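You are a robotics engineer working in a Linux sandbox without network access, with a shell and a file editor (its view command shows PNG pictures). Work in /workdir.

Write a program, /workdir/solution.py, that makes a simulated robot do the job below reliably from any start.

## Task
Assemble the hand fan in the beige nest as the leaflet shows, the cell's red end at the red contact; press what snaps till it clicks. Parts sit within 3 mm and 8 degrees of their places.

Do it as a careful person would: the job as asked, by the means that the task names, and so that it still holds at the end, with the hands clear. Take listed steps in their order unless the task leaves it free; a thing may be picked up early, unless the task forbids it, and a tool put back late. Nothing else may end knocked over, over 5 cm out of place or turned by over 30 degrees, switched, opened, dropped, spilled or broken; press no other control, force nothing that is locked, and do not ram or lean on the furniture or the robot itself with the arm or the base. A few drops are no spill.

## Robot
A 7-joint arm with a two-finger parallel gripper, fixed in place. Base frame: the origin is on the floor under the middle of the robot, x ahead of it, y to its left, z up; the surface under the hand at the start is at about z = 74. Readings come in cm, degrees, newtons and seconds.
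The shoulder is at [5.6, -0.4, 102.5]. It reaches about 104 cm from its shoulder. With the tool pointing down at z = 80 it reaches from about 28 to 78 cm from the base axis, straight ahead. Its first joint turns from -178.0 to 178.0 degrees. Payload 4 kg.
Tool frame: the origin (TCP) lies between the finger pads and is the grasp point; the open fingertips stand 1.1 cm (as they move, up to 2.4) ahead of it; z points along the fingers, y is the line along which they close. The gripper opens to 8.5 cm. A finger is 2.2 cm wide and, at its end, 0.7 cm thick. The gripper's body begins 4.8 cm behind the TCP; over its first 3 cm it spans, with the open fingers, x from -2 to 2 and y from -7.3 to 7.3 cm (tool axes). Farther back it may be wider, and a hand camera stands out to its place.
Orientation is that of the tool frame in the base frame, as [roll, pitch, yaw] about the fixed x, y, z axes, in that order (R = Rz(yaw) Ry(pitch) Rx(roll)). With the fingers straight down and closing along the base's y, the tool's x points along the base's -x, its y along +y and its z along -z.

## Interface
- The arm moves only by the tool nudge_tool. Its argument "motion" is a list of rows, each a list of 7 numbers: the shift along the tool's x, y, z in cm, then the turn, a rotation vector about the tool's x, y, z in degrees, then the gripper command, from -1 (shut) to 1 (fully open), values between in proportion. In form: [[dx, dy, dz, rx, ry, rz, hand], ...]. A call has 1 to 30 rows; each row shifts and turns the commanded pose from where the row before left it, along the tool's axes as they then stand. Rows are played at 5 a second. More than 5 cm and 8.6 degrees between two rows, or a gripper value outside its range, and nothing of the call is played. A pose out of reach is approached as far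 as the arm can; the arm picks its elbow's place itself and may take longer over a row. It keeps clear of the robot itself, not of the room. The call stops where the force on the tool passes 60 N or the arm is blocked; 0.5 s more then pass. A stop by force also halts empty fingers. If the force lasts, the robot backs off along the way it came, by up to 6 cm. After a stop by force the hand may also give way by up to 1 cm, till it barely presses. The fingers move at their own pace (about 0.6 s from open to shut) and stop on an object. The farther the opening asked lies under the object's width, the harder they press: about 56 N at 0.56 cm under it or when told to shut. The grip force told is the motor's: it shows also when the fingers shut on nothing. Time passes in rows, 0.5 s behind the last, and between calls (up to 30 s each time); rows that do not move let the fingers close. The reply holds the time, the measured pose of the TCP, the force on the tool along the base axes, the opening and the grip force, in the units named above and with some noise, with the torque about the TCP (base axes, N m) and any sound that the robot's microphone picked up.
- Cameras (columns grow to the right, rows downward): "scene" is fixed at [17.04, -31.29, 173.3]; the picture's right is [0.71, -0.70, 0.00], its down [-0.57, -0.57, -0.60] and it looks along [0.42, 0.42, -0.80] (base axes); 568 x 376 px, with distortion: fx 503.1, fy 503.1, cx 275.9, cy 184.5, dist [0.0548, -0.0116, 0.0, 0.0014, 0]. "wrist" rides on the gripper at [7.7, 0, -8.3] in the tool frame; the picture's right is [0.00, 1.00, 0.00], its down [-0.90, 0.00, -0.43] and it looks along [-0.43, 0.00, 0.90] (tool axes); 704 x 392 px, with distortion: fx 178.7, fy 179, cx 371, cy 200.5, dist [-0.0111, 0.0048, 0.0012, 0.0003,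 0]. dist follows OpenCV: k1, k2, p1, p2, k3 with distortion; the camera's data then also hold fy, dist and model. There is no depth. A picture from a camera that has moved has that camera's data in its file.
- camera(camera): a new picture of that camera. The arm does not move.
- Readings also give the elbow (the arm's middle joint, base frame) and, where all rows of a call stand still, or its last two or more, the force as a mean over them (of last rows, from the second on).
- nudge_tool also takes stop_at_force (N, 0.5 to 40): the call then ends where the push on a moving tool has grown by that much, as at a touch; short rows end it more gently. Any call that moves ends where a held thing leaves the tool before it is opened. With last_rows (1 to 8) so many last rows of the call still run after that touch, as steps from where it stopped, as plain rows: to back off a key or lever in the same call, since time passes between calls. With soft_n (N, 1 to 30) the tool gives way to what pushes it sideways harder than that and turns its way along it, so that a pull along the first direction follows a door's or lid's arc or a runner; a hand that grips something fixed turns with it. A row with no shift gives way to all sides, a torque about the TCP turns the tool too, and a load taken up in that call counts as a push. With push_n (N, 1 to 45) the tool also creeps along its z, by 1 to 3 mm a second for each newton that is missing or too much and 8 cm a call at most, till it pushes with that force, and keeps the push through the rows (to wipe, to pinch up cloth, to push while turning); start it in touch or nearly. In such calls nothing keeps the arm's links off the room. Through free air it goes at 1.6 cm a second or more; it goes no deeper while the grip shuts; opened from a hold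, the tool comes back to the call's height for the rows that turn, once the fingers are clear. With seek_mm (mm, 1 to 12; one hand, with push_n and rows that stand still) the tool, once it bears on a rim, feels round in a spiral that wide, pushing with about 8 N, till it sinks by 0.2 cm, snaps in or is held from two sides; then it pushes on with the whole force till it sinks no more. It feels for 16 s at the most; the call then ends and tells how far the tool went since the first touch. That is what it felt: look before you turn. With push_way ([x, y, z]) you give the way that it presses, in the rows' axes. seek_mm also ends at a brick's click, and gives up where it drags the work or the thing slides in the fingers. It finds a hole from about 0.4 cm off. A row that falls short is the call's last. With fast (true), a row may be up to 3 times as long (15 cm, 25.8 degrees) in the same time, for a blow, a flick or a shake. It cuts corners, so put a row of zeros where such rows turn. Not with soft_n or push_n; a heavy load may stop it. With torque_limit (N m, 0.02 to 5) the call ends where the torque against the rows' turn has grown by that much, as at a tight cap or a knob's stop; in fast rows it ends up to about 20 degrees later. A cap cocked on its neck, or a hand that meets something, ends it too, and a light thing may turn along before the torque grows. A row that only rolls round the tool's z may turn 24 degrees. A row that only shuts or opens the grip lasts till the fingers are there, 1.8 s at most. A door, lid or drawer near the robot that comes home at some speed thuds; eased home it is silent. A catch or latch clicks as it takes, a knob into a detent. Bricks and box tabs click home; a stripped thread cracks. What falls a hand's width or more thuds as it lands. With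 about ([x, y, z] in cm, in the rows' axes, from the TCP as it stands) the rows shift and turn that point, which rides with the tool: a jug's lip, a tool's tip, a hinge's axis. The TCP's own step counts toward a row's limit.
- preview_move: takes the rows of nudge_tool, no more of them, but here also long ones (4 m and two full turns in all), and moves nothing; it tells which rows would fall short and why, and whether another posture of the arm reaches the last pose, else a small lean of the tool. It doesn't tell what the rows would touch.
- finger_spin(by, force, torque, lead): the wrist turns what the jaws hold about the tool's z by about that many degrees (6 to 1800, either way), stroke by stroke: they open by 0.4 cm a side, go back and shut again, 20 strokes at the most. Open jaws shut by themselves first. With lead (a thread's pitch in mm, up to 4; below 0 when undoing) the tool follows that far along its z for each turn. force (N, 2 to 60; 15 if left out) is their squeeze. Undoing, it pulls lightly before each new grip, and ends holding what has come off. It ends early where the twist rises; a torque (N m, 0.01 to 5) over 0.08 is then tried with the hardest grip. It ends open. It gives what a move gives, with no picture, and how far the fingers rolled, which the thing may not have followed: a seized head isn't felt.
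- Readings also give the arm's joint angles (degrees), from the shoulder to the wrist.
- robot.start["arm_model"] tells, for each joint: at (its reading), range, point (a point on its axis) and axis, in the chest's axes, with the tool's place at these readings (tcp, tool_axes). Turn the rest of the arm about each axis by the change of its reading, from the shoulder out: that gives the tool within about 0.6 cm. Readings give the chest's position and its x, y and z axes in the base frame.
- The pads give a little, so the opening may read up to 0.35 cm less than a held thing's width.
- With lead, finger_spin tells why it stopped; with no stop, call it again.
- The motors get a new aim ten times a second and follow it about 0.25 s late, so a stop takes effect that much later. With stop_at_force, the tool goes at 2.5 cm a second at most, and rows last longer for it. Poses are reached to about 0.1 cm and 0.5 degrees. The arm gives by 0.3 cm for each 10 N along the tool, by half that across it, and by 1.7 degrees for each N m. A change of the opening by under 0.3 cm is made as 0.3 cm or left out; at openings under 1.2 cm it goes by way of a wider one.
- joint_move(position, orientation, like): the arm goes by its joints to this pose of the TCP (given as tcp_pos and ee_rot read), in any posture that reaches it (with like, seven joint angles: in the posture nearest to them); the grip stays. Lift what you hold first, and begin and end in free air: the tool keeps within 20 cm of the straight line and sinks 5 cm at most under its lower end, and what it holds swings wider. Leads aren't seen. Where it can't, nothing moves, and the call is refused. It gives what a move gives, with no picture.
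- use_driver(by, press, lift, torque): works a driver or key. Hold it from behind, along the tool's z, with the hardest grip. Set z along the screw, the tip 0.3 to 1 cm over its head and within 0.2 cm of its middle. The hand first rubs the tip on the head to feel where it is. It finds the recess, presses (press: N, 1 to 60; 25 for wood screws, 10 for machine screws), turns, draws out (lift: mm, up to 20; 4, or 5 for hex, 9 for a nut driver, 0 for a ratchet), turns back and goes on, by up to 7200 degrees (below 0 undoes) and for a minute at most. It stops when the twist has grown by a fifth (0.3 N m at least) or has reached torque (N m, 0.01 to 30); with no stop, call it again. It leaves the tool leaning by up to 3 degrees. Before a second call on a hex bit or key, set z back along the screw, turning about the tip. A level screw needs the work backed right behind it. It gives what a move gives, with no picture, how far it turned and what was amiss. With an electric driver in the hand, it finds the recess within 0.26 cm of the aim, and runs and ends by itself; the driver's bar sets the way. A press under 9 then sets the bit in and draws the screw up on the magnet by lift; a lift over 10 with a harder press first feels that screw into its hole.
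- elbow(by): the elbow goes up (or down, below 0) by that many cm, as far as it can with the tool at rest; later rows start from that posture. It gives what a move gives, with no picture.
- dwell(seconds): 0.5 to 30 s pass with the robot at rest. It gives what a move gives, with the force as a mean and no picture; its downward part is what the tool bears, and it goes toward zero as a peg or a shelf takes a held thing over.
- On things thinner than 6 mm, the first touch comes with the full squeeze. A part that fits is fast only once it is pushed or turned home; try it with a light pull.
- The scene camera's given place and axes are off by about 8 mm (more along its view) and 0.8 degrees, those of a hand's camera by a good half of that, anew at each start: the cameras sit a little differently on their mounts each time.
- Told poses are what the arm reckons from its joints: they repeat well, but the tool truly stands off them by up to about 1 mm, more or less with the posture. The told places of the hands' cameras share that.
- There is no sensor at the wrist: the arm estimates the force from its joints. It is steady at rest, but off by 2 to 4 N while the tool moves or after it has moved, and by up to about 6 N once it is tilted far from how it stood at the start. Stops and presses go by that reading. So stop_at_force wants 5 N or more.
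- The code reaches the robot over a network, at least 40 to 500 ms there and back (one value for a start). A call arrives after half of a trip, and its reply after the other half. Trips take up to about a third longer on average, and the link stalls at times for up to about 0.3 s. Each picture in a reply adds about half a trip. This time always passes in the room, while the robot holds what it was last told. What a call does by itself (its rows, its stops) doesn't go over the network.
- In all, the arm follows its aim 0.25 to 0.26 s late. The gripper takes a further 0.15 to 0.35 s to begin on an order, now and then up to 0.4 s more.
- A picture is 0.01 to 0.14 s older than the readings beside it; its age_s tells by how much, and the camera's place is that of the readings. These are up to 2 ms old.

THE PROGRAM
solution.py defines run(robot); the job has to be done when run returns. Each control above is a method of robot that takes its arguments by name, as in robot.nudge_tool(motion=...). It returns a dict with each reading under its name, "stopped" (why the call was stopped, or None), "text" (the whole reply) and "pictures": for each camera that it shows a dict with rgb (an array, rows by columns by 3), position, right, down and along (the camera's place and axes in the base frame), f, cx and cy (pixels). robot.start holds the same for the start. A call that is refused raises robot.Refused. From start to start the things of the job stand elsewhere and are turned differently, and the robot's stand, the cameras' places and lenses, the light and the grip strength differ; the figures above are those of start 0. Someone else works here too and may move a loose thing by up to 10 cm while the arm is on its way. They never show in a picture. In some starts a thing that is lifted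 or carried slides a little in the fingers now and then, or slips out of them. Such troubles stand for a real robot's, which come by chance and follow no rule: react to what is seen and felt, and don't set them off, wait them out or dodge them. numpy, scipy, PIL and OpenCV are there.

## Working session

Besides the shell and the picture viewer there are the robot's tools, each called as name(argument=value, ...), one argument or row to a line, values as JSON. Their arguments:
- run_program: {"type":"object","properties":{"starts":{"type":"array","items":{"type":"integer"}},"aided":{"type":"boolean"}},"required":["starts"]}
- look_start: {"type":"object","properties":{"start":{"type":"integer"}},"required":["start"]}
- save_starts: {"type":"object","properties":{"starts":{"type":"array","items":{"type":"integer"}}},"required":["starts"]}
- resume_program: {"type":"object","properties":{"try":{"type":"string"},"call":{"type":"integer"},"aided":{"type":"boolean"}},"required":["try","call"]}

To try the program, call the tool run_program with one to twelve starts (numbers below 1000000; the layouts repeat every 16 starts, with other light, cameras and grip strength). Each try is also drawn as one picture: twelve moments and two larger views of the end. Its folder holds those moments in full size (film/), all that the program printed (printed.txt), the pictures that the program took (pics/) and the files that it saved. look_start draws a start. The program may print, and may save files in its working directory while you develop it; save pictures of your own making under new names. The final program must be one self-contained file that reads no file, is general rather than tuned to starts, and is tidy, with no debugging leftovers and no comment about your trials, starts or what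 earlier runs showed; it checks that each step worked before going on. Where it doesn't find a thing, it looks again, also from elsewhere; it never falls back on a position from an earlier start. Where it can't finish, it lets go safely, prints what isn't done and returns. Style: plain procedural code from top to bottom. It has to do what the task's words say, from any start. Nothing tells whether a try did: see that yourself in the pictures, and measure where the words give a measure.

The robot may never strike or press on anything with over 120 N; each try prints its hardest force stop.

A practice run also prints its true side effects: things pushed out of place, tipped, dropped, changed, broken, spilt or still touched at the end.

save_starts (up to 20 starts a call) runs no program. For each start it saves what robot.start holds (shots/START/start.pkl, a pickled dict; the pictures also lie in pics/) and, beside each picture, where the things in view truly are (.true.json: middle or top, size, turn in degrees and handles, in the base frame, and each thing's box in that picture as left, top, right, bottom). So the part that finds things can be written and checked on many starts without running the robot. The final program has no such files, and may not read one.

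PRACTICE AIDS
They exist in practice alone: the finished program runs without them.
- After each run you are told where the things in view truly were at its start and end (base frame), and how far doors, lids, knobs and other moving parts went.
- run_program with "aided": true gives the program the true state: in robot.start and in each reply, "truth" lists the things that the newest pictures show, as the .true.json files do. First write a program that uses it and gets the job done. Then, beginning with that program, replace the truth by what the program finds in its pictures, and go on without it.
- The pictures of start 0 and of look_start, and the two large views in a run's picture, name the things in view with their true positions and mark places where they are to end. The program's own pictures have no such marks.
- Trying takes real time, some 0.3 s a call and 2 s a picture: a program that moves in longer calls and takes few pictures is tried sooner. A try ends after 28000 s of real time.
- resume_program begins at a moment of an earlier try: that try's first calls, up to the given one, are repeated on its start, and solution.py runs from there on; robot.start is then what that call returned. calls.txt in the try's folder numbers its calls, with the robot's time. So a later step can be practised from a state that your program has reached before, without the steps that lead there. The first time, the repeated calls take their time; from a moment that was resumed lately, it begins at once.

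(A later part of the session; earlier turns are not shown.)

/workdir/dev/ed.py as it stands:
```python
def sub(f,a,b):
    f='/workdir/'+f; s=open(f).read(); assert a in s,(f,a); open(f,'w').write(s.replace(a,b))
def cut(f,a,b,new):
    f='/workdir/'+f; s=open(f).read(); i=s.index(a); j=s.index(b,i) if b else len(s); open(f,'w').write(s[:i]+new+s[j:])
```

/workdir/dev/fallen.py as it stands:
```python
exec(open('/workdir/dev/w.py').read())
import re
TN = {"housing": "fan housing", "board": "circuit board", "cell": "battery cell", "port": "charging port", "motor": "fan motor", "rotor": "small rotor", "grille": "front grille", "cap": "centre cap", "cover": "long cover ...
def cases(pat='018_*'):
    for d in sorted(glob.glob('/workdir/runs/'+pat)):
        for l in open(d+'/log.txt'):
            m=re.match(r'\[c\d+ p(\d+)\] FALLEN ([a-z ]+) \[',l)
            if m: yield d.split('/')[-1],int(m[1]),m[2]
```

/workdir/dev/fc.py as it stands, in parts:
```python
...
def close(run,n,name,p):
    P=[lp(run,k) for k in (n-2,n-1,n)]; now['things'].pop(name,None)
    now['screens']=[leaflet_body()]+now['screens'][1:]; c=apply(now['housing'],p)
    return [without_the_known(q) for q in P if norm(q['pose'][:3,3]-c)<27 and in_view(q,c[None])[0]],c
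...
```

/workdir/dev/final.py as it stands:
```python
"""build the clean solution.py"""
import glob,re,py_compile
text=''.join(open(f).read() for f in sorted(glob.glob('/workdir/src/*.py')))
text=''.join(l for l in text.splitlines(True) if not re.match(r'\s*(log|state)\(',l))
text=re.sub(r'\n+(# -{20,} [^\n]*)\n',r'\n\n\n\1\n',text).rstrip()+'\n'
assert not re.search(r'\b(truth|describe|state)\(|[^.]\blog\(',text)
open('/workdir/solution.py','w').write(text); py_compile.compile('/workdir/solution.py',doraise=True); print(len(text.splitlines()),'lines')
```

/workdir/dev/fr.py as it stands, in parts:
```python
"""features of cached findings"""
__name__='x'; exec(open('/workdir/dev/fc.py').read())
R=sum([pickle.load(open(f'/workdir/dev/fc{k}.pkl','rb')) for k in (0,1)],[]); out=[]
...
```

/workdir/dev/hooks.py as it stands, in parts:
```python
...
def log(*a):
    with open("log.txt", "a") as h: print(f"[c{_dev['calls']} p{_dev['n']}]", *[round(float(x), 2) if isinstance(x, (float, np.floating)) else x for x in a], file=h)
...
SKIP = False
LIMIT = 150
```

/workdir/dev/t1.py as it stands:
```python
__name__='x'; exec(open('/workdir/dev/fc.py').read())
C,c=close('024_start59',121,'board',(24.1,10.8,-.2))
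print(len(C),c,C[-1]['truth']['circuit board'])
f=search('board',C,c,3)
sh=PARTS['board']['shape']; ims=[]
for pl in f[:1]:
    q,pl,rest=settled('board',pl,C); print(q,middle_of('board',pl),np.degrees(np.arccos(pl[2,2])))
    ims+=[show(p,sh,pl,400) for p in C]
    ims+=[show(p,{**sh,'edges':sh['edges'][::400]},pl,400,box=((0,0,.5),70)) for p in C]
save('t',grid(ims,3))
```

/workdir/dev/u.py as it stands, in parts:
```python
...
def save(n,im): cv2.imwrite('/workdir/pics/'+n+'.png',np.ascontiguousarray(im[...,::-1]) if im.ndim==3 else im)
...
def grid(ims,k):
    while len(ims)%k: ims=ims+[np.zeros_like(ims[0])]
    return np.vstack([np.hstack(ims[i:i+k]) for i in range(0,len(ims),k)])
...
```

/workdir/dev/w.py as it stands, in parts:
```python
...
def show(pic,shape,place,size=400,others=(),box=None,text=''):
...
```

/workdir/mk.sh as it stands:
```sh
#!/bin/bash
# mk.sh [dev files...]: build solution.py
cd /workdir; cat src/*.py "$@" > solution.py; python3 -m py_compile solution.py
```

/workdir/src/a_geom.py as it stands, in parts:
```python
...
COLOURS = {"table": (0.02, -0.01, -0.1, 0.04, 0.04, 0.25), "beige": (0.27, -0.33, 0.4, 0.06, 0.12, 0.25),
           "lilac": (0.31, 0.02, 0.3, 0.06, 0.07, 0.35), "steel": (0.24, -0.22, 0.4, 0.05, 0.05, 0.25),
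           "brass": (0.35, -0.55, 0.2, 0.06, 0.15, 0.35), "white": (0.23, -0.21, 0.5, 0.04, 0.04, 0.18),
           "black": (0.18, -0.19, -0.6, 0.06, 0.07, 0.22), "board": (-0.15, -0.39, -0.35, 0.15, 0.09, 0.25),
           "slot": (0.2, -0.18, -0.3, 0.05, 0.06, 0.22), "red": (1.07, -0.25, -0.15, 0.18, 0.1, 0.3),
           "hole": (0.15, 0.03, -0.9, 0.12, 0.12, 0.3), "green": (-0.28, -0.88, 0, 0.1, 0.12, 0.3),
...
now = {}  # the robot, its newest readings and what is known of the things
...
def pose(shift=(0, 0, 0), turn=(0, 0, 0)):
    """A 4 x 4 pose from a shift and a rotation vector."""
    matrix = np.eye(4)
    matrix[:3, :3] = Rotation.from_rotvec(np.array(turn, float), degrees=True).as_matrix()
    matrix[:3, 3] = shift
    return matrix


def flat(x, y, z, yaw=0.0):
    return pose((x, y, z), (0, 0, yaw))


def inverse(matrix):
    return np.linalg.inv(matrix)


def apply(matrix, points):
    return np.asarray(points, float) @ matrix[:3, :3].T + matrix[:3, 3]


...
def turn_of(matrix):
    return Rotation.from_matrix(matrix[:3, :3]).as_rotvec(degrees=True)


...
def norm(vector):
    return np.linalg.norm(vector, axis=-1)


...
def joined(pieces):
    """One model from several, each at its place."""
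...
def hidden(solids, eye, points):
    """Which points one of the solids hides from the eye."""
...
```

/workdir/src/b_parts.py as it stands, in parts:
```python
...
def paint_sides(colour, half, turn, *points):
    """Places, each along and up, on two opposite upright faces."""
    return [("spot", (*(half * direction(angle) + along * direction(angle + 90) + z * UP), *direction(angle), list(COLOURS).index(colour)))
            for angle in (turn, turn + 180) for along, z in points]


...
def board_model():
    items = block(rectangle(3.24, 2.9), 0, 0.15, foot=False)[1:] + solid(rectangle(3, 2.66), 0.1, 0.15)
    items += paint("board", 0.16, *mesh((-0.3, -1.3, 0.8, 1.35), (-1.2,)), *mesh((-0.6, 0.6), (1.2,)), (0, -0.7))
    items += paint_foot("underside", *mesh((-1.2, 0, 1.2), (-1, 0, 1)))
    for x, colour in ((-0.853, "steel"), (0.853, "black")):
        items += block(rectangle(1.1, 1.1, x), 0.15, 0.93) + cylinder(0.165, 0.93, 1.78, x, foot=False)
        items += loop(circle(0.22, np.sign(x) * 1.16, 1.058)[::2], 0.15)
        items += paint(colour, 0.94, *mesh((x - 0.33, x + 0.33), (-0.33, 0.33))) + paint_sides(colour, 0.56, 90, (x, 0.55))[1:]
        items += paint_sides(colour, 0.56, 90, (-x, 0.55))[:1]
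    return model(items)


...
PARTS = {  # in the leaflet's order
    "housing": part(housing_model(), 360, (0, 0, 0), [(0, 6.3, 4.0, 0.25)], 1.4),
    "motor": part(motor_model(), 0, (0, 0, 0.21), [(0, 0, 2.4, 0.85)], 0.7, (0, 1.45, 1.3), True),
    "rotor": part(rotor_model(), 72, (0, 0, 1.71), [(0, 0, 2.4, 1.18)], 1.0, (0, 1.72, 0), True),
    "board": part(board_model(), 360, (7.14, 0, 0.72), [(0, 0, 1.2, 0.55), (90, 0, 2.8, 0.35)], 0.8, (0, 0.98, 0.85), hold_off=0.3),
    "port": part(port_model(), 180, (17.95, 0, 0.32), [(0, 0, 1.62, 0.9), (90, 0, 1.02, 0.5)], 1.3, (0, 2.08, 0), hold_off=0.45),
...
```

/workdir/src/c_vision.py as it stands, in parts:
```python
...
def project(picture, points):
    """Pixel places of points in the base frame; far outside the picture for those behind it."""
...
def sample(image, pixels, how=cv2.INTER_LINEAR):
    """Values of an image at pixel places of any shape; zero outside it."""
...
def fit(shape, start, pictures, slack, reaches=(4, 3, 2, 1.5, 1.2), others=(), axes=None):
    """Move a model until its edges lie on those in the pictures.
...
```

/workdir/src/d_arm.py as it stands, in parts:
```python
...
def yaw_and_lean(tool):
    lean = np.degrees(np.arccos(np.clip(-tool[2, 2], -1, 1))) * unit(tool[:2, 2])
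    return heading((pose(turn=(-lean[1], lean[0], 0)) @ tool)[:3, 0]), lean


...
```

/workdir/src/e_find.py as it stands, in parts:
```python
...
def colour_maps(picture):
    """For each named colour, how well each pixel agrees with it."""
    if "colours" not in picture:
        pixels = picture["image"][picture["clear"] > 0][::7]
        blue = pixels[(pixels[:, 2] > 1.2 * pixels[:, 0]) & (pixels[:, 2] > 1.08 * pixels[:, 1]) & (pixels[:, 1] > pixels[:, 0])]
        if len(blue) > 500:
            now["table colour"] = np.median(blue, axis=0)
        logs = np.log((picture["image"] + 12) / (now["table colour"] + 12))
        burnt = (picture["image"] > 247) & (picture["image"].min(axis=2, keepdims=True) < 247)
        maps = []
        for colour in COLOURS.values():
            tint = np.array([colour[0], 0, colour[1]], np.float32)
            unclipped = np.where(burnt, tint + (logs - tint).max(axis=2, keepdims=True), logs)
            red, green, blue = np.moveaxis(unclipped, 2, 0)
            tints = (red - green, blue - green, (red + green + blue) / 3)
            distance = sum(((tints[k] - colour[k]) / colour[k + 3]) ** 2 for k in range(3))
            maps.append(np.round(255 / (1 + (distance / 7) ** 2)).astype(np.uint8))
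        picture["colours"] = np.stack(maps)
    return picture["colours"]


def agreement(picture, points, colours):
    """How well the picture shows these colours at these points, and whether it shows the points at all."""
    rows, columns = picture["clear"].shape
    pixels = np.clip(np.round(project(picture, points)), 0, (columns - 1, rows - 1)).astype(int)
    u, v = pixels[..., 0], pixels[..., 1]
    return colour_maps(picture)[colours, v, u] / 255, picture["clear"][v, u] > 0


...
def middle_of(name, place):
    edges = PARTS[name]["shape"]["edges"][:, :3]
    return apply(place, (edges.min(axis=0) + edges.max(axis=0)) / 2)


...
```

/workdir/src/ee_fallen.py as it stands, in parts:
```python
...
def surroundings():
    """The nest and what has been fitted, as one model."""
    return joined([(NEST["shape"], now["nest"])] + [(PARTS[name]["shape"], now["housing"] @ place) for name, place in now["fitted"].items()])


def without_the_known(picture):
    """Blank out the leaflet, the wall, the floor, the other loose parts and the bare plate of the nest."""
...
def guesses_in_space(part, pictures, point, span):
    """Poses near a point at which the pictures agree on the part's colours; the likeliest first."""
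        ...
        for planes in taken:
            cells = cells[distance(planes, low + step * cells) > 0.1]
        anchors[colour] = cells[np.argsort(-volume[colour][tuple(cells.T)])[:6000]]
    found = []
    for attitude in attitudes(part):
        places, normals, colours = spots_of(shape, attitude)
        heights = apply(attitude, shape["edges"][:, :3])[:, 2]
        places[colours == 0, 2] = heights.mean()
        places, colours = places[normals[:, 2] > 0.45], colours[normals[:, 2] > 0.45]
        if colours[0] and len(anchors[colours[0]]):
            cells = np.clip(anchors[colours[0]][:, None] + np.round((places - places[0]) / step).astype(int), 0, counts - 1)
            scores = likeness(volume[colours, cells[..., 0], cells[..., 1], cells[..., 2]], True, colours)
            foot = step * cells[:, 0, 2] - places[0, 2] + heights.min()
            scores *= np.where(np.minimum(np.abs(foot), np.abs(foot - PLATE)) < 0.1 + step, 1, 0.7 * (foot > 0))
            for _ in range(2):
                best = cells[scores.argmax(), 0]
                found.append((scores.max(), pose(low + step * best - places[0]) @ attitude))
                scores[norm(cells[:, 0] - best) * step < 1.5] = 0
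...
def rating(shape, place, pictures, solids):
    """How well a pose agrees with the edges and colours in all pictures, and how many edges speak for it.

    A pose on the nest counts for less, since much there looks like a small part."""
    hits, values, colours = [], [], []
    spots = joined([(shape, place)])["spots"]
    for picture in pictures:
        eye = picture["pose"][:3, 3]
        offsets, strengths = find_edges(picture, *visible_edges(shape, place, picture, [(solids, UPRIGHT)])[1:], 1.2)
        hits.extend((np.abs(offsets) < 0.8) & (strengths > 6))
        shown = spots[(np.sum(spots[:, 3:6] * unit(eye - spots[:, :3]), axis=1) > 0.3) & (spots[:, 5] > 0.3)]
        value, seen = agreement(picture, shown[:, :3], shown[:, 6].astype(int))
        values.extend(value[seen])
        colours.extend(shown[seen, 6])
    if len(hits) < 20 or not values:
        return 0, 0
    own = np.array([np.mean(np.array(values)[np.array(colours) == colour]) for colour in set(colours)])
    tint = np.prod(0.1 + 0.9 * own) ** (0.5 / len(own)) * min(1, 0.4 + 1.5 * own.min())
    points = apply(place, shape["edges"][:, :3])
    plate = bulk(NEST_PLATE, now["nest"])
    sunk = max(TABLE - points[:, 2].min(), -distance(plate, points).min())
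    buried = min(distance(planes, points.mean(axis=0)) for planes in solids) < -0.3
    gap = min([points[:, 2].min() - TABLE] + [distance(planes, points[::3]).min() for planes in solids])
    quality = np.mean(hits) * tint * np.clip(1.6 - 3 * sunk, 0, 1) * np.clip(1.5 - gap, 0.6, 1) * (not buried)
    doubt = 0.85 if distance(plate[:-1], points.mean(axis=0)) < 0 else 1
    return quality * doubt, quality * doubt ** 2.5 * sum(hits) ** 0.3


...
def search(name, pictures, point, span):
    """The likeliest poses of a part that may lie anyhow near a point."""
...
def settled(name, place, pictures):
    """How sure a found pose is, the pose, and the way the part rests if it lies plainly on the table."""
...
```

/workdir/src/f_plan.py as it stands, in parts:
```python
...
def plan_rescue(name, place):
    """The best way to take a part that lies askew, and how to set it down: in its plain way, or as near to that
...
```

```bash
cd /workdir && python3 - <<'E'
exec(open('dev/ed.py').read())
sub('src/ee_fallen.py','''        places, colours = places[normals[:, 2] > 0.45], colours[normals[:, 2] > 0.45]
        if colours[0]''','''        covered = hidden(shape["solids"], 99 * attitude[2, :3], apply(inverse(attitude), places + 0.05 * normals))
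        shown = (normals[:, 2] > 0.45) & ~(covered & (colours > 0))
        places, colours = places[shown], colours[shown]
        if colours[0]''')
sub('src/ee_fallen.py','''    spots = joined([(shape, place)])["spots"]
    for picture in pictures:''','''    placed = joined([(shape, place)])
    spots = placed["spots"]
    for picture in pictures:''')
sub('src/ee_fallen.py','''        value, seen = agreement(picture, shown[:, :3], shown[:, 6].astype(int))''','''        shown = shown[~hidden(placed["solids"], eye, shown[:, :3] + 0.05 * shown[:, 3:6])]
        value, seen = agreement(picture, shown[:, :3], shown[:, 6].astype(int))''')
E
python3 dev/t1.py
```

```text
3 [69.693 -1.19  74.97 ] {'name': 'circuit board', 'centre': [70.5, -1.0, 74.7], 'size': [3.2, 2.9, 1.8], 'yaw': -65.0, 'tilt': 130, 'foot_top_z': [73.0, 76.3], 'call': 316}
0.35110216333101063 [70.494 -1.308 75.25 ] 110.94417296980349
```

View /workdir/pics/t.png

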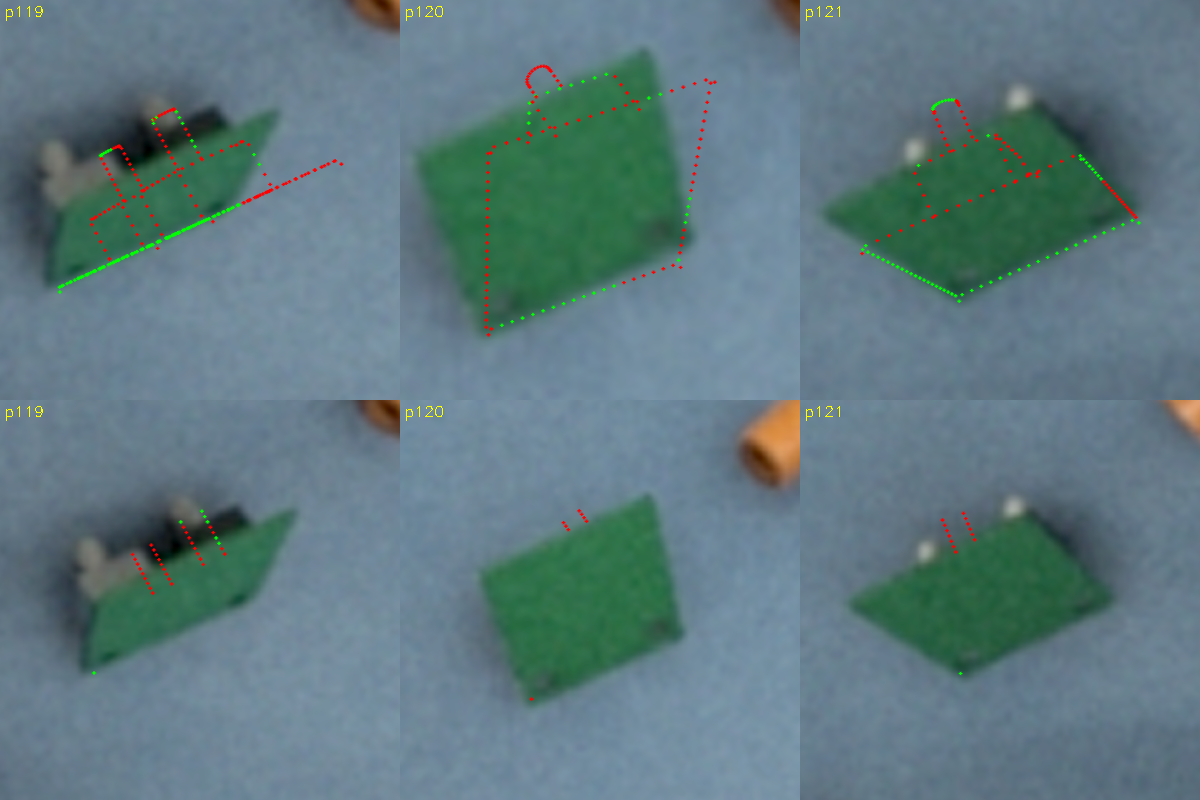

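```bash
cd /workdir && cat > dev/t1.py <<'E'
__name__='x'; exec(open('/workdir/dev/fc.py').read())
C,c=close('024_start59',121,'board',(24.1,10.8,-.2))
sh=PARTS['board']['shape']; ims=[]; solids=surroundings()['solids']; R=[]
for yaw in (-65,115):
  for t in (130,-130):
    pl=flat(70.5,-1,74.7,yaw)@pose(turn=(t,0,0))@pose((0,0,-.89))
    pl=fit(sh,pl,C,(.5,.5,.5,15,15,15),(6,5,4,3,2,1.2),(),pose((70.5,-1,74.7)))[0]
    R.append((rating(sh,pl,C,solids),pl)); print(yaw,t,R[-1][0],middle_of('board',pl),np.degrees(np.arccos(pl[2,2])),apply(pl,sh['edges'][:,:3])[:,2].min())
pl=max(R,key=lambda r:r[0])[1]
ims+=[show(p,sh,pl,400) for p in C]
for p in C:
    s=joined([(sh,pl)])['spots']; s=s[s[:,6]==list(COLOURS).index('underside')]
    px=project(p,s[:,:3]); L=np.log((sample(p['image'],px)+12)/(now['table colour']+12)); print(np.median(np.c_[L[:,0]-L[:,1],L[:,2]-L[:,1],L.mean(1)],0),agreement(p,s[:,:3],s[:,6].astype(int))[0].round(1))
G=guesses_in_space(PARTS['board'],C,c,3)
print(len(G),[(k,round(float(norm(turn_of(inverse(pl)@g)))),round(float(norm(middle_of('board',g)-middle_of('board',pl))),1)) for k,g in enumerate(G) if norm(turn_of(inverse(pl)@g))<35])
save('t',grid(ims,3))
E
python3 dev/t1.py
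```

```text
-65 130 (np.float64(0.0), np.float64(0.0)) [70.098 -1.27  74.719] 116.70063032546805 73.31770257624241
-65 -130 (np.float64(0.13452096424347623), np.float64(0.7655062503397926)) [70.629 -0.997 74.751] 130.14000930493725 74.06335128963987
115 130 (np.float64(0.13464556628887692), np.float64(0.766215311898307)) [70.629 -0.997 74.751] 130.14000930495635 74.06335128963771
115 -130 (np.float64(0.0), np.float64(0.0)) [70.099 -1.273 74.718] 116.68215114176623 73.31537839785723
[-0.492 -0.412 -0.567] [0.5 0.6 0.1 0.8 0.8 0.1 0.8 0.8 0.1]
[-0.658 -0.641 -0.661] [1.  1.  0.5 1.  1.  1.  1.  1.  0.2]
[-0.623 -0.581 -0.823] [0.9 0.9 0.3 0.9 0.9 0.5 0.9 0.8 0.3]
756 [(1, 14, 0.4), (5, 15, 0.3), (14, 33, 1.2), (16, 33, 0.4), (27, 23, 0.1), (119, 14, 1.5), (157, 33, 1.6), (162, 22, 0.9), (192, 33, 0.4), (246, 15, 2.0), (309, 23, 1.5), (365, 22, 1.5)]
```

View /workdir/pics/t.png

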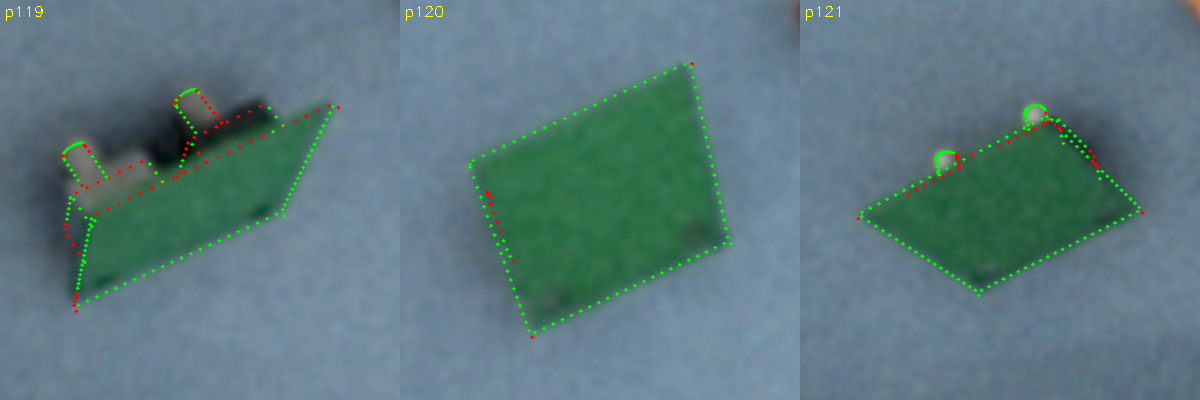

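```bash
cd /workdir && python3 - <<'E'
exec(open('dev/ed.py').read())
sub('src/b_parts.py','''(-0.33, 0.33))) + paint_sides(colour, 0.56, 90, (x, 0.55))[1:]
        items += paint_sides(colour, 0.56, 90, (-x, 0.55))[:1]
''','''(-0.33, 0.33)))
''')
E
cat > dev/t1.py <<'E'
__name__='x'; exec(open('/workdir/dev/fc.py').read())
C,c=close('024_start59',121,'board',(24.1,10.8,-.2))
sh=PARTS['board']['shape']
W=[without_the_known(lp('024_start59',k)) for k in (116,117,118)]; now['things'].pop('board',None)
print([(middle_of('board',p).round(1),round(rating(sh,p,W,surroundings()['solids'])[0],2)) for p in search('board',W,c+(3,3,0),15)[:4]])
f=search('board',C,c,3)
q,pl,rest=settled('board',f[0],C); print(q,middle_of('board',pl),np.degrees(np.arccos(pl[2,2])))
now['missed']=[]
g=plan_rescue('board',pl); print({k:g[k] for k in ('cost','width','left','room')},yaw_and_lean(g['tool']),inverse(pl)@g['tool'],g['rest'])
E
python3 dev/t1.py
```

```text
[(array([70.6, -1. , 74.8]), np.float64(0.69)), (array([71.9, -3.4, 76.2]), np.float64(0.06)), (array([71.1, -0.5, 78. ]), np.float64(0.05)), (array([69. ,  1.1, 76. ]), np.float64(0.04))]
0.6549892394110511 [70.631 -0.998 74.756] 129.79669059935563
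{'cost': np.float64(123.03727024813986), 'width': np.float64(3.2400000000000007), 'left': np.float64(60.000000000000036), 'room': np.float64(0.28221060071476955)} (np.float64(25.859675039974128), array([-9.068, -3.758])) [[-0.     1.     0.     0.   ]
 [-0.5   -0.     0.866 -1.83 ]
 [ 0.866  0.     0.5   -0.427]
 [ 0.     0.     0.     1.   ]] [[ 0.     0.5    0.866 -0.619]
 [-1.     0.    -0.    -0.   ]
 [-0.    -0.866  0.5    1.218]
 [ 0.     0.     0.     1.   ]]
```

```bash
cd /workdir; python3 dev/final.py && sed -n 1,30p solution.py && python3 - <<'E'
import ast,re
src=open('/workdir/solution.py').read(); t=ast.parse(src)
names=[n.name for n in t.body if isinstance(n,ast.FunctionDef)]+[x.id for n in t.body if isinstance(n,ast.Assign) for x in n.targets]
print('unused',[n for n in names if len(re.findall(r'\b'+n+r'\b',src))<2])
import builtins
g=set(names)|set(dir(builtins))|{'np','cv2','Rotation','least_squares'}
for f in [n for n in t.body if isinstance(n,ast.FunctionDef)]:
    st={x.id for x in ast.walk(f) if isinstance(x,ast.Name) and isinstance(x.ctx,ast.Store)}|{a.arg for x in ast.walk(f) if isinstance(x,ast.arguments) for a in x.args+([x.vararg] if x.vararg else [])+([x.kwarg] if x.kwarg else [])}|{x.name for x in ast.walk(f) if isinstance(x,(ast.FunctionDef,ast.ExceptHandler))}
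    ld={x.id for x in ast.walk(f) if isinstance(x,ast.Name) and isinstance(x.ctx,ast.Load)}
    if ld-st-g: print(f.name,'undefined',ld-st-g)
    u={x for x in st-ld if x not in('_',f.name)}
    if u: print(f.name,'unused local',u)
E
```

```text
1784 lines
"""Assemble the hand fan in its nest, step by step as the leaflet shows.

Every part is found with the hand camera: colour gives the rough place, an edge
model of the part gives the exact pose. Lengths are in cm, angles in degrees.
"""
import cv2
import numpy as np
from scipy.optimize import least_squares
from scipy.spatial.transform import Rotation

TABLE = 74.0
SHOULDER = np.array([5.6, 0.0, 102.5])
UP = np.array([0.0, 0.0, 1.0])

PLATE = 1.17
SCREWS = np.array([(x, y, 1.3) for x in (-12.68, 12.68) for y in (-5.59, 5.59)])
NEST_BLOCKS = [(-12.6, 0, 1.0, 1.8), (12.6, 0, 1.0, 1.8), (-6.95, -5.58, 1.8, 1.0), (-6.95, 5.58, 1.8, 1.0),
               (10.4, -2.58, 1.8, 1.0), (10.4, 2.58, 1.8, 1.0)]

# Colours against the table's: red over green, blue over green and brightness (logarithms), then their spreads.
COLOURS = {"table": (0.02, -0.01, -0.1, 0.04, 0.04, 0.25), "beige": (0.27, -0.33, 0.4, 0.06, 0.12, 0.25),
           "lilac": (0.31, 0.02, 0.3, 0.06, 0.07, 0.35), "steel": (0.24, -0.22, 0.4, 0.05, 0.05, 0.25),
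           "brass": (0.35, -0.55, 0.2, 0.06, 0.15, 0.35), "white": (0.23, -0.21, 0.5, 0.04, 0.04, 0.18),
           "black": (0.18, -0.19, -0.6, 0.06, 0.07, 0.22), "board": (-0.15, -0.39, -0.35, 0.15, 0.09, 0.25),
           "slot": (0.2, -0.18, -0.3, 0.05, 0.06, 0.22), "red": (1.07, -0.25, -0.15, 0.18, 0.1, 0.3),
           "hole": (0.15, 0.03, -0.9, 0.12, 0.12, 0.3), "green": (-0.28, -0.88, 0, 0.1, 0.12, 0.3),
           "orange": (0.64, -0.63, 0.1, 0.1, 0.15, 0.33), "underside": (-0.7, -0.75, -0.5, 0.2, 0.15, 0.3),
           "paper": (0.23, -0.25, 0.3, 0.05, 0.06, 0.25), "metal": (0.2, -0.2, 0.15, 0.06, 0.06, 0.4)}

now = {}  # the robot, its newest readings and what is known of the things
unused ['run']
paint undefined {'turn'}
unwind unused local {None}
```

run_program(
  starts=[61,62,63,64,65,66,67,68],
)

```text
start 61: the program ran to its end; ended at 729 s after 415 calls; force stops 0; side effects: none; picture: runs/025_start61/film.png
truly, at the start (base frame, cm): fan housing middle [42.9, 27.8, 75.5], turned -72.0 degrees; circuit board middle [62.5, -51.6, 74.9], turned 157.0 degrees; red contact middle [77.1, -9.9, 74.9], turned -28.0 degrees; black contact middle [69.0, -14.7, 74.9], turned 103.0 degrees; battery cell middle [65.0, -28.9, 74.9], turned 120.0 degrees; charging port middle [74.1, -26.7, 75.0], turned -84.0 degrees; fan motor middle [67.1, -10.2, 75.2], turned 29.0 degrees; small rotor middle [64.9, 15.8, 74.8], turned 143.0 degrees; front grille middle [72.5, 41.3, 75.0], turned -142.0 degrees; centre cap middle [73.6, -20.6, 74.6], turned -57.0 degrees; long cover middle [47.1, -20.9, 74.8], turned -88.0 degrees; speed knob middle [45.4, -10.3, 74.7], turned 90.0 degrees; power key middle [57.7, -43.9, 74.6], turned 42.0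 degrees
truly, at the end (base frame, cm): fan housing middle [58.7, -4.2, 76.7], turned -90.0 degrees; small rotor middle [58.8, 2.7, 77.8], turned -142.0 degrees; front grille middle [58.7, 2.8, 78.9], turned -84.0 degrees; centre cap middle [58.7, 2.8, 79.6], turned 49.0 degrees; long cover middle [58.7, -9.2, 77.1], turned -90.0 degrees; speed knob middle [58.7, -3.5, 77.9], turned 89.0 degrees; power key middle [58.7, -5.2, 77.7], turned -173.0 degrees; leaflet middle [91.7, -5.4, 87.3], turned -90.0 degrees
The fan is assembled.

start 62: the program ran to its end; ended at 637 s after 371 calls; force stops 0; side effects: none; picture: runs/025_start62/film.png
truly, at the start (base frame, cm): fan housing middle [42.2, 42.1, 75.5], turned 143.0 degrees; circuit board middle [73.6, -2.9, 74.9], turned -170.0 degrees; red contact middle [71.0, 4.0, 74.9], turned 40.0 degrees; black contact middle [74.6, 8.2, 74.9], turned 101.0 degrees; battery cell middle [64.5, -10.2, 74.9], turned -79.0 degrees; charging port middle [44.3, -21.4, 75.0], turned 97.0 degrees; fan motor middle [42.8, 26.8, 75.2], turned 11.0 degrees; small rotor middle [62.5, 36.3, 74.8], turned -179.0 degrees; front grille middle [80.2, 43.7, 75.0], turned -52.0 degrees; centre cap middle [71.1, 14.7, 74.6], turned -174.0 degrees; long cover middle [47.1, 1.2, 74.8], turned -85.0 degrees; speed knob middle [68.9, -16.1, 74.7], turned 98.0 degrees; power key middle [57.7, -27.1, 74.6], turned -165.0 degrees
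truly, at the end (base frame, cm): fan housing middle [58.8, 10.9, 76.7], turned -90.0 degrees; small rotor middle [58.9, 17.8, 77.8], turned -122.0 degrees; front grille middle [58.8, 17.9, 78.9], turned 8.0 degrees; centre cap middle [58.8, 17.9, 79.6], turned -97.0 degrees; long cover middle [58.8, 5.9, 77.1], turned -90.0 degrees; speed knob middle [58.8, 11.6, 77.9], turned 166.0 degrees; power key middle [58.8, 9.9, 77.7], turned 141.0 degrees; leaflet middle [91.7, 11.0, 87.3], turned -90.0 degrees
The fan is assembled.

start 63: the program ran to its end; ended at 792 s after 394 calls; force stops 0; side effects: none; picture: runs/025_start63/film.png
truly, at the start (base frame, cm): fan housing middle [40.5, 30.9, 75.5], turned -126.0 degrees; circuit board middle [65.8, 9.6, 74.9], turned 102.0 degrees; red contact middle [61.9, -5.6, 74.9], turned -144.0 degrees; black contact middle [61.4, -18.1, 74.9], turned -94.0 degrees; battery cell middle [40.9, -15.7, 74.9], turned 132.0 degrees; charging port middle [63.9, 2.1, 75.0], turned 165.0 degrees; fan motor middle [78.3, 43.5, 75.2], turned -93.0 degrees; small rotor middle [68.2, 18.8, 74.8], turned 25.0 degrees; front grille middle [68.8, 35.4, 75.0], turned -83.0 degrees; centre cap middle [43.4, -3.2, 74.6], turned -61.0 degrees; long cover middle [63.0, -44.7, 74.8], turned 6.0 degrees; speed knob middle [55.8, -29.5, 74.7], turned 45.0 degrees; power key middle [55.8, -23.9, 74.6], turned -139.0 degrees
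truly, at the end (base frame, cm): fan housing middle [53.8, 0.9, 76.7], turned -90.0 degrees; small rotor middle [53.7, 7.9, 77.8], turned 99.0 degrees; front grille middle [53.8, 7.9, 78.9], turned -23.0 degrees; centre cap middle [53.8, 7.9, 79.6], turned 34.0 degrees; long cover middle [53.8, -4.1, 77.1], turned -90.0 degrees; speed knob middle [53.9, 1.6, 77.9], turned 174.0 degrees; power key middle [53.9, -0.1, 77.7], turned 140.0 degrees; leaflet middle [86.7, 1.0, 87.3], turned -90.0 degrees
The fan is assembled.

start 64: the program ran to its end; ended at 749 s after 423 calls; force stops 0; side effects: none; picture: runs/025_start64/film.png
truly, at the start (base frame, cm): fan housing middle [54.1, 38.3, 75.5], turned 161.0 degrees; circuit board middle [40.1, -7.4, 74.9], turned 159.0 degrees; red contact middle [78.0, 2.2, 74.9], turned -122.0 degrees; black contact middle [72.0, -5.1, 74.9], turned 113.0 degrees; battery cell middle [67.1, -16.3, 74.9], turned -55.0 degrees; charging port middle [73.1, 15.2, 75.0], turned 93.0 degrees; fan motor middle [69.7, -0.1, 75.2], turned 57.0 degrees; small rotor middle [74.6, 23.3, 74.8], turned -70.0 degrees; front grille middle [76.0, 58.2, 75.0], turned -169.0 degrees; centre cap middle [47.1, 14.0, 74.6], turned 163.0 degrees; long cover middle [78.7, -21.4, 74.8], turned -37.0 degrees; speed knob middle [77.9, 6.6, 74.7], turned 117.0 degrees; power key middle [55.5, 1.0, 74.6], turned -135.0 degrees
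truly, at the end (base frame, cm): fan housing middle [58.8, 15.9, 76.7], turned -90.0 degrees; small rotor middle [58.9, 23.0, 77.8], turned -28.0 degrees; front grille middle [58.8, 22.9, 78.9], turned -119.0 degrees; centre cap middle [58.8, 22.9, 79.6], turned -134.0 degrees; long cover middle [58.8, 10.9, 77.1], turned -90.0 degrees; speed knob middle [58.8, 16.6, 77.9], turned 168.0 degrees; power key middle [58.8, 14.9, 77.7], turned 97.0 degrees; leaflet middle [91.7, 16.0, 87.3], turned -90.0 degrees
The fan is assembled.

start 65: the program ran to its end; ended at 719 s after 398 calls; force stops 0; side effects: none; picture: runs/025_start65/film.png
truly, at the start (base frame, cm): fan housing middle [39.1, 23.3, 75.5], turned 139.0 degrees; circuit board middle [74.0, -29.1, 74.9], turned 167.0 degrees; red contact middle [72.0, -8.4, 74.9], turned 37.0 degrees; black contact middle [68.5, -22.5, 74.9], turned 112.0 degrees; battery cell middle [69.7, -37.1, 74.9], turned 90.0 degrees; charging port middle [58.6, -40.0, 75.0], turned 50.0 degrees; fan motor middle [69.6, 24.7, 75.2], turned 29.0 degrees; small rotor middle [64.9, 13.2, 74.8], turned 162.0 degrees; front grille middle [81.4, 31.6, 75.0], turned -56.0 degrees; centre cap middle [64.0, -28.8, 74.6], turned -139.0 degrees; long cover middle [43.3, -30.9, 74.8], turned 114.0 degrees; speed knob middle [49.6, -48.4, 74.7], turned 92.0 degrees; power key middle [55.2, -22.6, 74.6], turned -118.0 degrees
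truly, at the end (base frame, cm): fan housing middle [53.8, -4.2, 76.7], turned -90.0 degrees; small rotor middle [53.9, 2.8, 77.8], turned -121.0 degrees; front grille middle [53.8, 2.8, 78.9], turned 11.0 degrees; centre cap middle [53.8, 2.8, 79.6], turned -22.0 degrees; long cover middle [53.8, -9.2, 77.1], turned -90.0 degrees; speed knob middle [53.8, -3.5, 77.9], turned 170.0 degrees; power key middle [53.8, -5.2, 77.7], turned 136.0 degrees; leaflet middle [86.5, -2.7, 87.3], turned -90.0 degrees
The fan is assembled.

start 66: the program ran to its end; ended at 721 s after 404 calls; force stops 0; side effects: none; picture: runs/025_start66/film.png
truly, at the start (base frame, cm): fan housing middle [48.5, 37.8, 75.5], turned -129.0 degrees; circuit board middle [66.4, -41.6, 74.9], turned -132.0 degrees; red contact middle [71.1, 2.4, 74.9], turned -5.0 degrees; black contact middle [56.9, -14.6, 74.9], turned -35.0 degrees; battery cell middle [64.8, -15.2, 74.9], turned 119.0 degrees; charging port middle [62.2, -35.1, 75.0], turned 147.0 degrees; fan motor middle [66.5, 5.8, 75.2], turned -58.0 degrees; small rotor middle [69.4, 21.7, 74.8], turned -102.0 degrees; front grille middle [82.0, 37.2, 75.0], turned -52.0 degrees; centre cap middle [56.5, 21.2, 74.6], turned 45.0 degrees; long cover middle [47.8, -29.2, 74.8], turned -80.0 degrees; speed knob middle [71.6, -1.8, 74.7], turned -159.0 degrees; power key middle [58.6, -45.7, 74.6], turned -75.0 degrees
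truly, at the end (base frame, cm): fan housing middle [53.8, 0.8, 76.7], turned -90.0 degrees; small rotor middle [53.9, 7.9, 77.8], turned -31.0 degrees; front grille middle [53.8, 7.8, 78.9], turned 11.0 degrees; centre cap middle [53.8, 7.8, 79.6], turned 113.0 degrees; long cover middle [53.8, -4.2, 77.1], turned -90.0 degrees; speed knob middle [53.8, 1.5, 77.9], turned -168.0 degrees; power key middle [53.8, -0.2, 77.7], turned 170.0 degrees; leaflet middle [87.1, 0.5, 87.3], turned -90.0 degrees
The fan is assembled.

start 67: the program ran to its end; ended at 694 s after 414 calls; force stops 0; side effects: none; picture: runs/025_start67/film.png
truly, at the start (base frame, cm): fan housing middle [49.4, 53.2, 75.5], turned 63.0 degrees; circuit board middle [69.0, 12.5, 74.9], turned 2.0 degrees; red contact middle [56.0, -5.4, 74.9], turned 7.0 degrees; black contact middle [67.5, 2.3, 74.9], turned 72.0 degrees; battery cell middle [51.5, -18.3, 74.9], turned -139.0 degrees; charging port middle [57.9, -24.9, 75.0], turned 66.0 degrees; fan motor middle [44.1, 20.2, 75.2], turned -38.0 degrees; small rotor middle [62.4, 29.4, 74.8], turned -32.0 degrees; front grille middle [71.1, 55.3, 75.0], turned 48.0 degrees; centre cap middle [65.6, -2.7, 74.6], turned -173.0 degrees; long cover middle [70.2, -20.8, 74.8], turned 102.0 degrees; speed knob middle [63.9, -32.1, 74.7], turned 1.0 degrees; power key middle [45.9, -17.7, 74.6], turned 29.0 degrees
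truly, at the end (base frame, cm): fan housing middle [53.8, 10.8, 76.7], turned -90.0 degrees; small rotor middle [53.8, 17.9, 77.8], turned 31.0 degrees; front grille middle [53.8, 17.8, 78.9], turned 99.0 degrees; centre cap middle [53.8, 17.8, 79.6], turned -80.0 degrees; long cover middle [53.9, 5.8, 77.1], turned -90.0 degrees; speed knob middle [53.8, 11.5, 77.9], turned -167.0 degrees; power key middle [53.8, 9.8, 77.7], turned 99.0 degrees; leaflet middle [86.7, 11.7, 87.3], turned -89.0 degrees
The fan is assembled.

start 68: the program ran to its end; ended at 743 s after 412 calls; force stops 0; side effects: none; picture: runs/025_start68/film.png
truly, at the start (base frame, cm): fan housing middle [40.6, 25.6, 75.5], turned 6.0 degrees; circuit board middle [51.6, -34.1, 74.9], turned -124.0 degrees; red contact middle [63.3, 2.1, 74.9], turned -29.0 degrees; black contact middle [65.8, -6.6, 74.9], turned 48.0 degrees; battery cell middle [74.4, -34.0, 74.9], turned -143.0 degrees; charging port middle [58.3, -11.4, 75.0], turned 159.0 degrees; fan motor middle [66.0, 39.6, 75.2], turned 60.0 degrees; small rotor middle [66.2, 30.1, 74.8], turned 97.0 degrees; front grille middle [77.1, 52.1, 75.0], turned -19.0 degrees; centre cap middle [66.5, 12.0, 74.6], turned -82.0 degrees; long cover middle [53.6, -17.9, 74.8], turned 0.0 degrees; speed knob middle [43.0, -8.5, 74.7], turned 93.0 degrees; power key middle [45.1, -32.5, 74.6], turned 133.0 degrees
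truly, at the end (base frame, cm): fan housing middle [53.8, 5.9, 76.7], turned -90.0 degrees; small rotor middle [53.7, 12.8, 77.8], turned 161.0 degrees; front grille middle [53.8, 12.9, 78.9], turned 35.0 degrees; centre cap middle [53.8, 12.9, 79.6], turned -2.0 degrees; long cover middle [53.8, 0.9, 77.1], turned -90.0 degrees; speed knob middle [53.8, 6.6, 77.9], turned 76.0 degrees; power key middle [53.8, 4.9, 77.7], turned 81.0 degrees; leaflet middle [85.9, 7.7, 87.3], turned -86.0 degrees
The fan is assembled.
```

View /workdir/runs/025_start68/film.png

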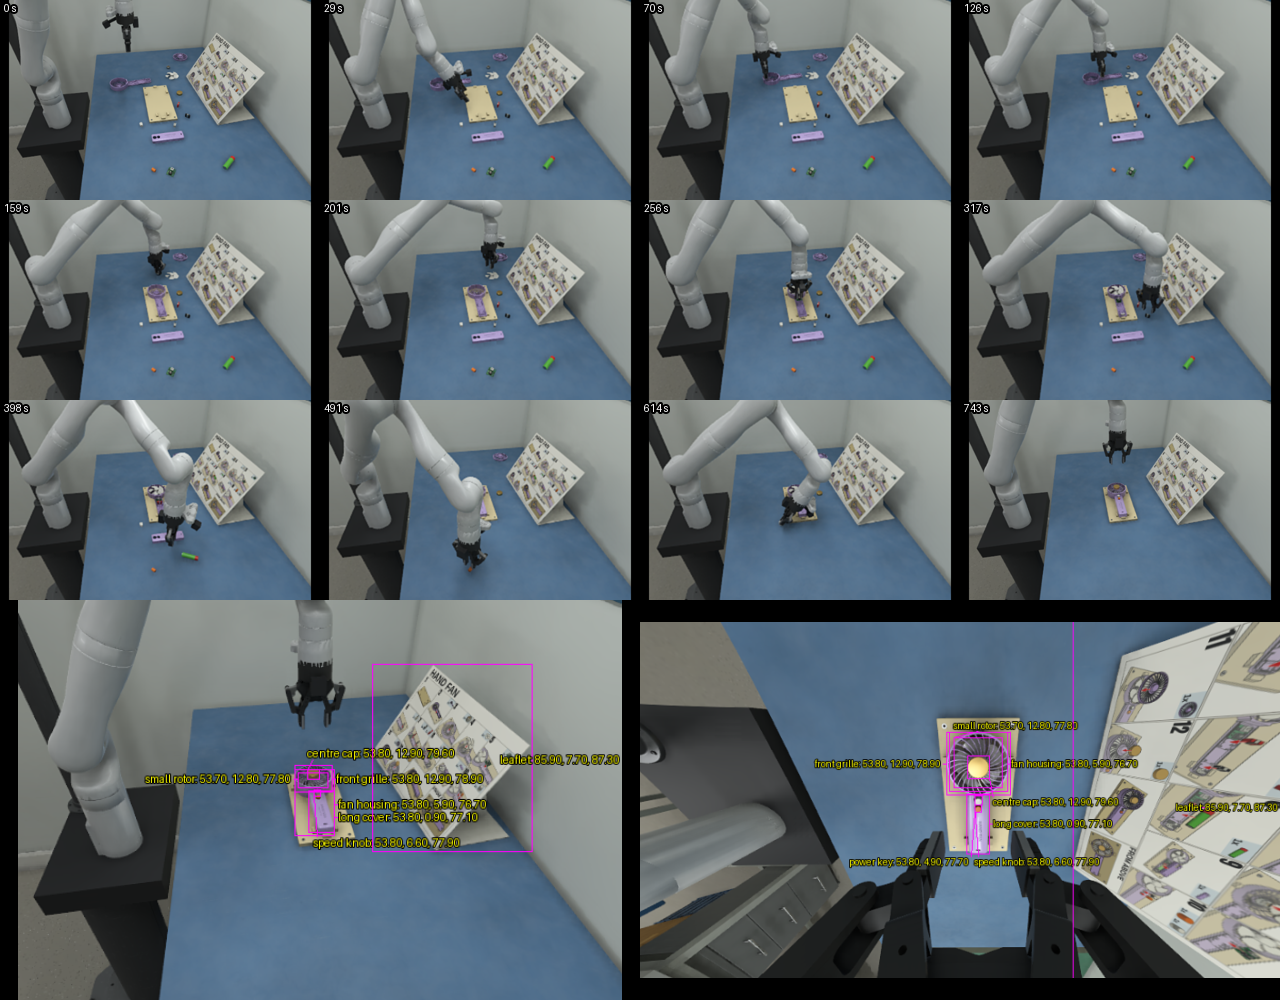

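```bash
cd /workdir; cp solution.py dev/solution_025.py; ls runs/025_start68 runs/025_start68/film; ls runs/025_start68/pics | head -5; ls runs/025_start68/pics | wc -l; head -c 900 runs/025_start68/calls.txt; cat runs/025_start68/printed.txt; cat $(ls runs/025_start68/pics/*.json | head -3 | tail -1)
```

```text
runs/025_start68:
calls.txt
film
film.png
pics
printed.txt
solution.py

runs/025_start68/film:
00_0s.png
01_29s.png
02_70s.png
03_126s.png
04_159s.png
05_201s.png
06_256s.png
07_317s.png
08_398s.png
09_491s.png
10_614s.png
11_743s.png
000_scene.json
000_scene.png
000_wrist.json
000_wrist.png
002_wrist.json
196
1 4.8 s nudge_tool
2 4.9 s camera
3 6.8 s nudge_tool
4 7.0 s camera
5 8.8 s nudge_tool
6 9.0 s camera
7 11.7 s nudge_tool
8 11.8 s camera
9 14.7 s nudge_tool
10 14.8 s camera
11 17.0 s nudge_tool
12 17.2 s camera
13 19.3 s nudge_tool
14 19.5 s camera
15 28.9 s nudge_tool
16 29.1 s camera
17 31.3 s nudge_tool
18 31.5 s camera
19 34.6 s nudge_tool
20 36.1 s elbow
21 36.3 s camera
22 39.0 s nudge_tool
23 39.1 s camera
24 45.8 s nudge_tool
25 46.6 s nudge_tool
26 48.5 s elbow
27 48.6 s camera
28 51.3 s nudge_tool
29 51.5 s camera
30 70.4 s nudge_tool
31 70.5 s camera
32 73.8 s nudge_tool
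33 74.0 s camera
34 76.5 s nudge_tool
35 76.6 s camera
36 79.0 s nudge_tool
37 80.3 s elbow
38 80.4 s camera
39 99.0 s nudge_tool
40 99.1 s camera
41 101.6 s nudge_tool
42 101.8 s camera
43 104.2 s nudge_tool
44 104.4 s camera
45 126.2 s nudge_tool
46 128.2 s nudge_tool
47 129.9 s nudge_tool
48 130.0 s camerThe fan is assembled.
{"position": [39.02, 25.97, 103.49], "right": [0.6172, -0.7868, -0.0029], "down": [-0.7831, -0.6147, 0.0943], "along": [-0.076, -0.0559, -0.9955], "f": 178.7, "cx": 371.0, "cy": 200.5, "fy": 179.0, "dist": [-0.0111, 0.0048, 0.0012, 0.0003, 0], "model": "radial", "age_s": 0.042}
```

```bash
cd /workdir && cat > dev/lf.py <<'E'
import cv2,glob,sys,numpy as np
for d in sorted(glob.glob(f'/workdir/runs/{sys.argv[1]}_*')):
    F=sorted(glob.glob(d+'/film/*.png')); I=[cv2.imread(f,0) for f in F]; c=cv2.imread(F[0]).astype(int)
    m=np.zeros(I[0].shape,np.uint8); h,w=m.shape; m[int(.1*h):int(.7*h),int(.68*w):]=1
    p=cv2.goodFeaturesToTrack(I[0],150,0.05,4,mask=m); out=[]
    for f,i in zip(F[1:],I[1:]):
        q,s,e=cv2.calcOpticalFlowPyrLK(I[0],i,p,None); out.append(f"{f.split('_')[-1][:-4]}:{np.median(np.linalg.norm((q-p)[s[:,0]>0,0],axis=1)):.1f}")
    print(d[-7:],*out)
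E
python3 dev/lf.py 025
```

```text
start61 30s:0.1 81s:0.1 108s:0.1 136s:0.1 172s:0.1 231s:0.1 294s:0.1 368s:0.1 456s:0.1 599s:0.1 729s:0.0
start62 32s:0.1 72s:0.0 97s:0.0 124s:0.0 160s:0.1 217s:0.1 271s:0.1 335s:0.0 423s:0.2 523s:6.4 637s:0.0
start63 25s:0.1 87s:0.1 110s:0.1 140s:0.1 176s:0.1 252s:0.1 320s:0.1 401s:0.1 496s:0.1 684s:0.1 792s:0.0
start64 30s:0.1 73s:0.1 111s:0.1 144s:0.1 181s:0.1 227s:0.1 282s:0.1 359s:0.1 505s:0.1 625s:6.8 749s:0.0
start65 30s:0.1 56s:0.1 108s:0.1 137s:0.1 178s:0.2 222s:0.1 279s:0.1 346s:0.1 479s:0.1 597s:0.1 719s:0.0
start66 32s:0.1 81s:0.1 109s:0.1 139s:0.1 177s:0.8 235s:41.1 293s:0.1 369s:0.1 460s:45.0 605s:0.1 721s:0.0
start67 32s:0.1 71s:0.1 108s:0.1 163s:0.1 207s:0.1 246s:0.1 309s:0.1 383s:0.1 475s:0.1 563s:8.4 694s:0.0
start68 29s:0.1 70s:0.1 126s:0.1 159s:0.1 201s:0.1 256s:0.1 317s:0.1 398s:0.1 491s:0.1 614s:0.1 743s:0.0
```

```bash
cd /workdir; sed -i 's/^LIMIT = 150/LIMIT = 220/' dev/hooks.py; ./mk.sh dev/hooks.py dev/drop.py; cat dev/s.py
```

```text
"""summary of a batch: s.py NNN [-v]"""
import sys,glob,re,numpy as np
def nums(t): return [float(x) for x in re.findall(r'-?\d+\.?\d*(?:e-?\d+)?',t)]
S={}
for d in sorted(glob.glob(f'/workdir/runs/{sys.argv[1]}_*'),key=lambda d:int(d.split('start')[1])):
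    L=open(d+'/log.txt').read().split('\n'); part=None; out=[]; takes={}
    for l in L:
        b=l.split('] ',1)[-1]; odd=False; add=lambda k,v:S.setdefault((k,part),[]).append(v)
        if '=====' in l: part=b[6:]; continue
        if '!!' in l and 'held thing left' not in l and 'heard: snap' not in l: odd=True
        if b.startswith(('look','rescue','DROP','FAIL')): odd=True
        if b.startswith('survey') and 'True' not in b: odd=True
        if b.startswith('seen'):
            m=re.search(r'\((True|False), ([\d.]+).*array\(\[([^\]]*)\]\)\)',b)
            odd=not m or m[1]=='False' or float(m[2])<0.4 or np.hypot(*nums(m[3])[:2])>1
        if b.startswith('take'): takes[part]=takes.get(part,0)+1; odd=nums(b)[-1]>0.25
        if b.startswith('gripped'):
            v=nums(b); add('grip w,share,dx,dy',[v[0],*v[2:5]]); odd=v[2]<0.45 or abs(v[3])>0.2
        if b.startswith('  held'):
            v=nums(b); add('held share,dx,dy,dyaw',v[:4]); odd=v[0]<0.4 or np.hypot(v[1],v[2])>0.12
        if b.startswith('    touch'): v=nums(b); add('touch',v[:3])
        if b.startswith('laid'): v=nums(b); odd=abs(v[2])>0.25
        if b.startswith('pressed'): v=nums(b); add('press',v[:4]); odd=abs(v[1])>0.13 or v[2]>44
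        if b.startswith('SEATED'):
            v=nums(b); add('seat share,base,dx,dy',v[:4]); odd=v[0]<0.45 or np.hypot(v[2],v[3])>0.2
        if odd: out.append(f'  {part}: '+re.sub(r'array|\s(?=\s)','',l)[:175])
    print(d.split('/')[-1],open(d+'/printed.txt').read().strip()[-110:],'| takes',{k:v for k,v in takes.items() if v>1+(k in('key','knob','grille'))*2}); print(*out[:int(sys.argv[3]) if len(sys.argv)>3 else 10],sep='\n',end='\n' if out else '')
if '-v' in sys.argv:
    np.set_printoptions(precision=2,suppress=True,linewidth=200)
    for k in sorted({k for k,_ in S}):
        print(k)
        for (kk,p),v in S.items():
            if kk==k: print(f'   {p[:7]:7} n{len(v)}',np.mean(v,0),np.std(v,0))
```

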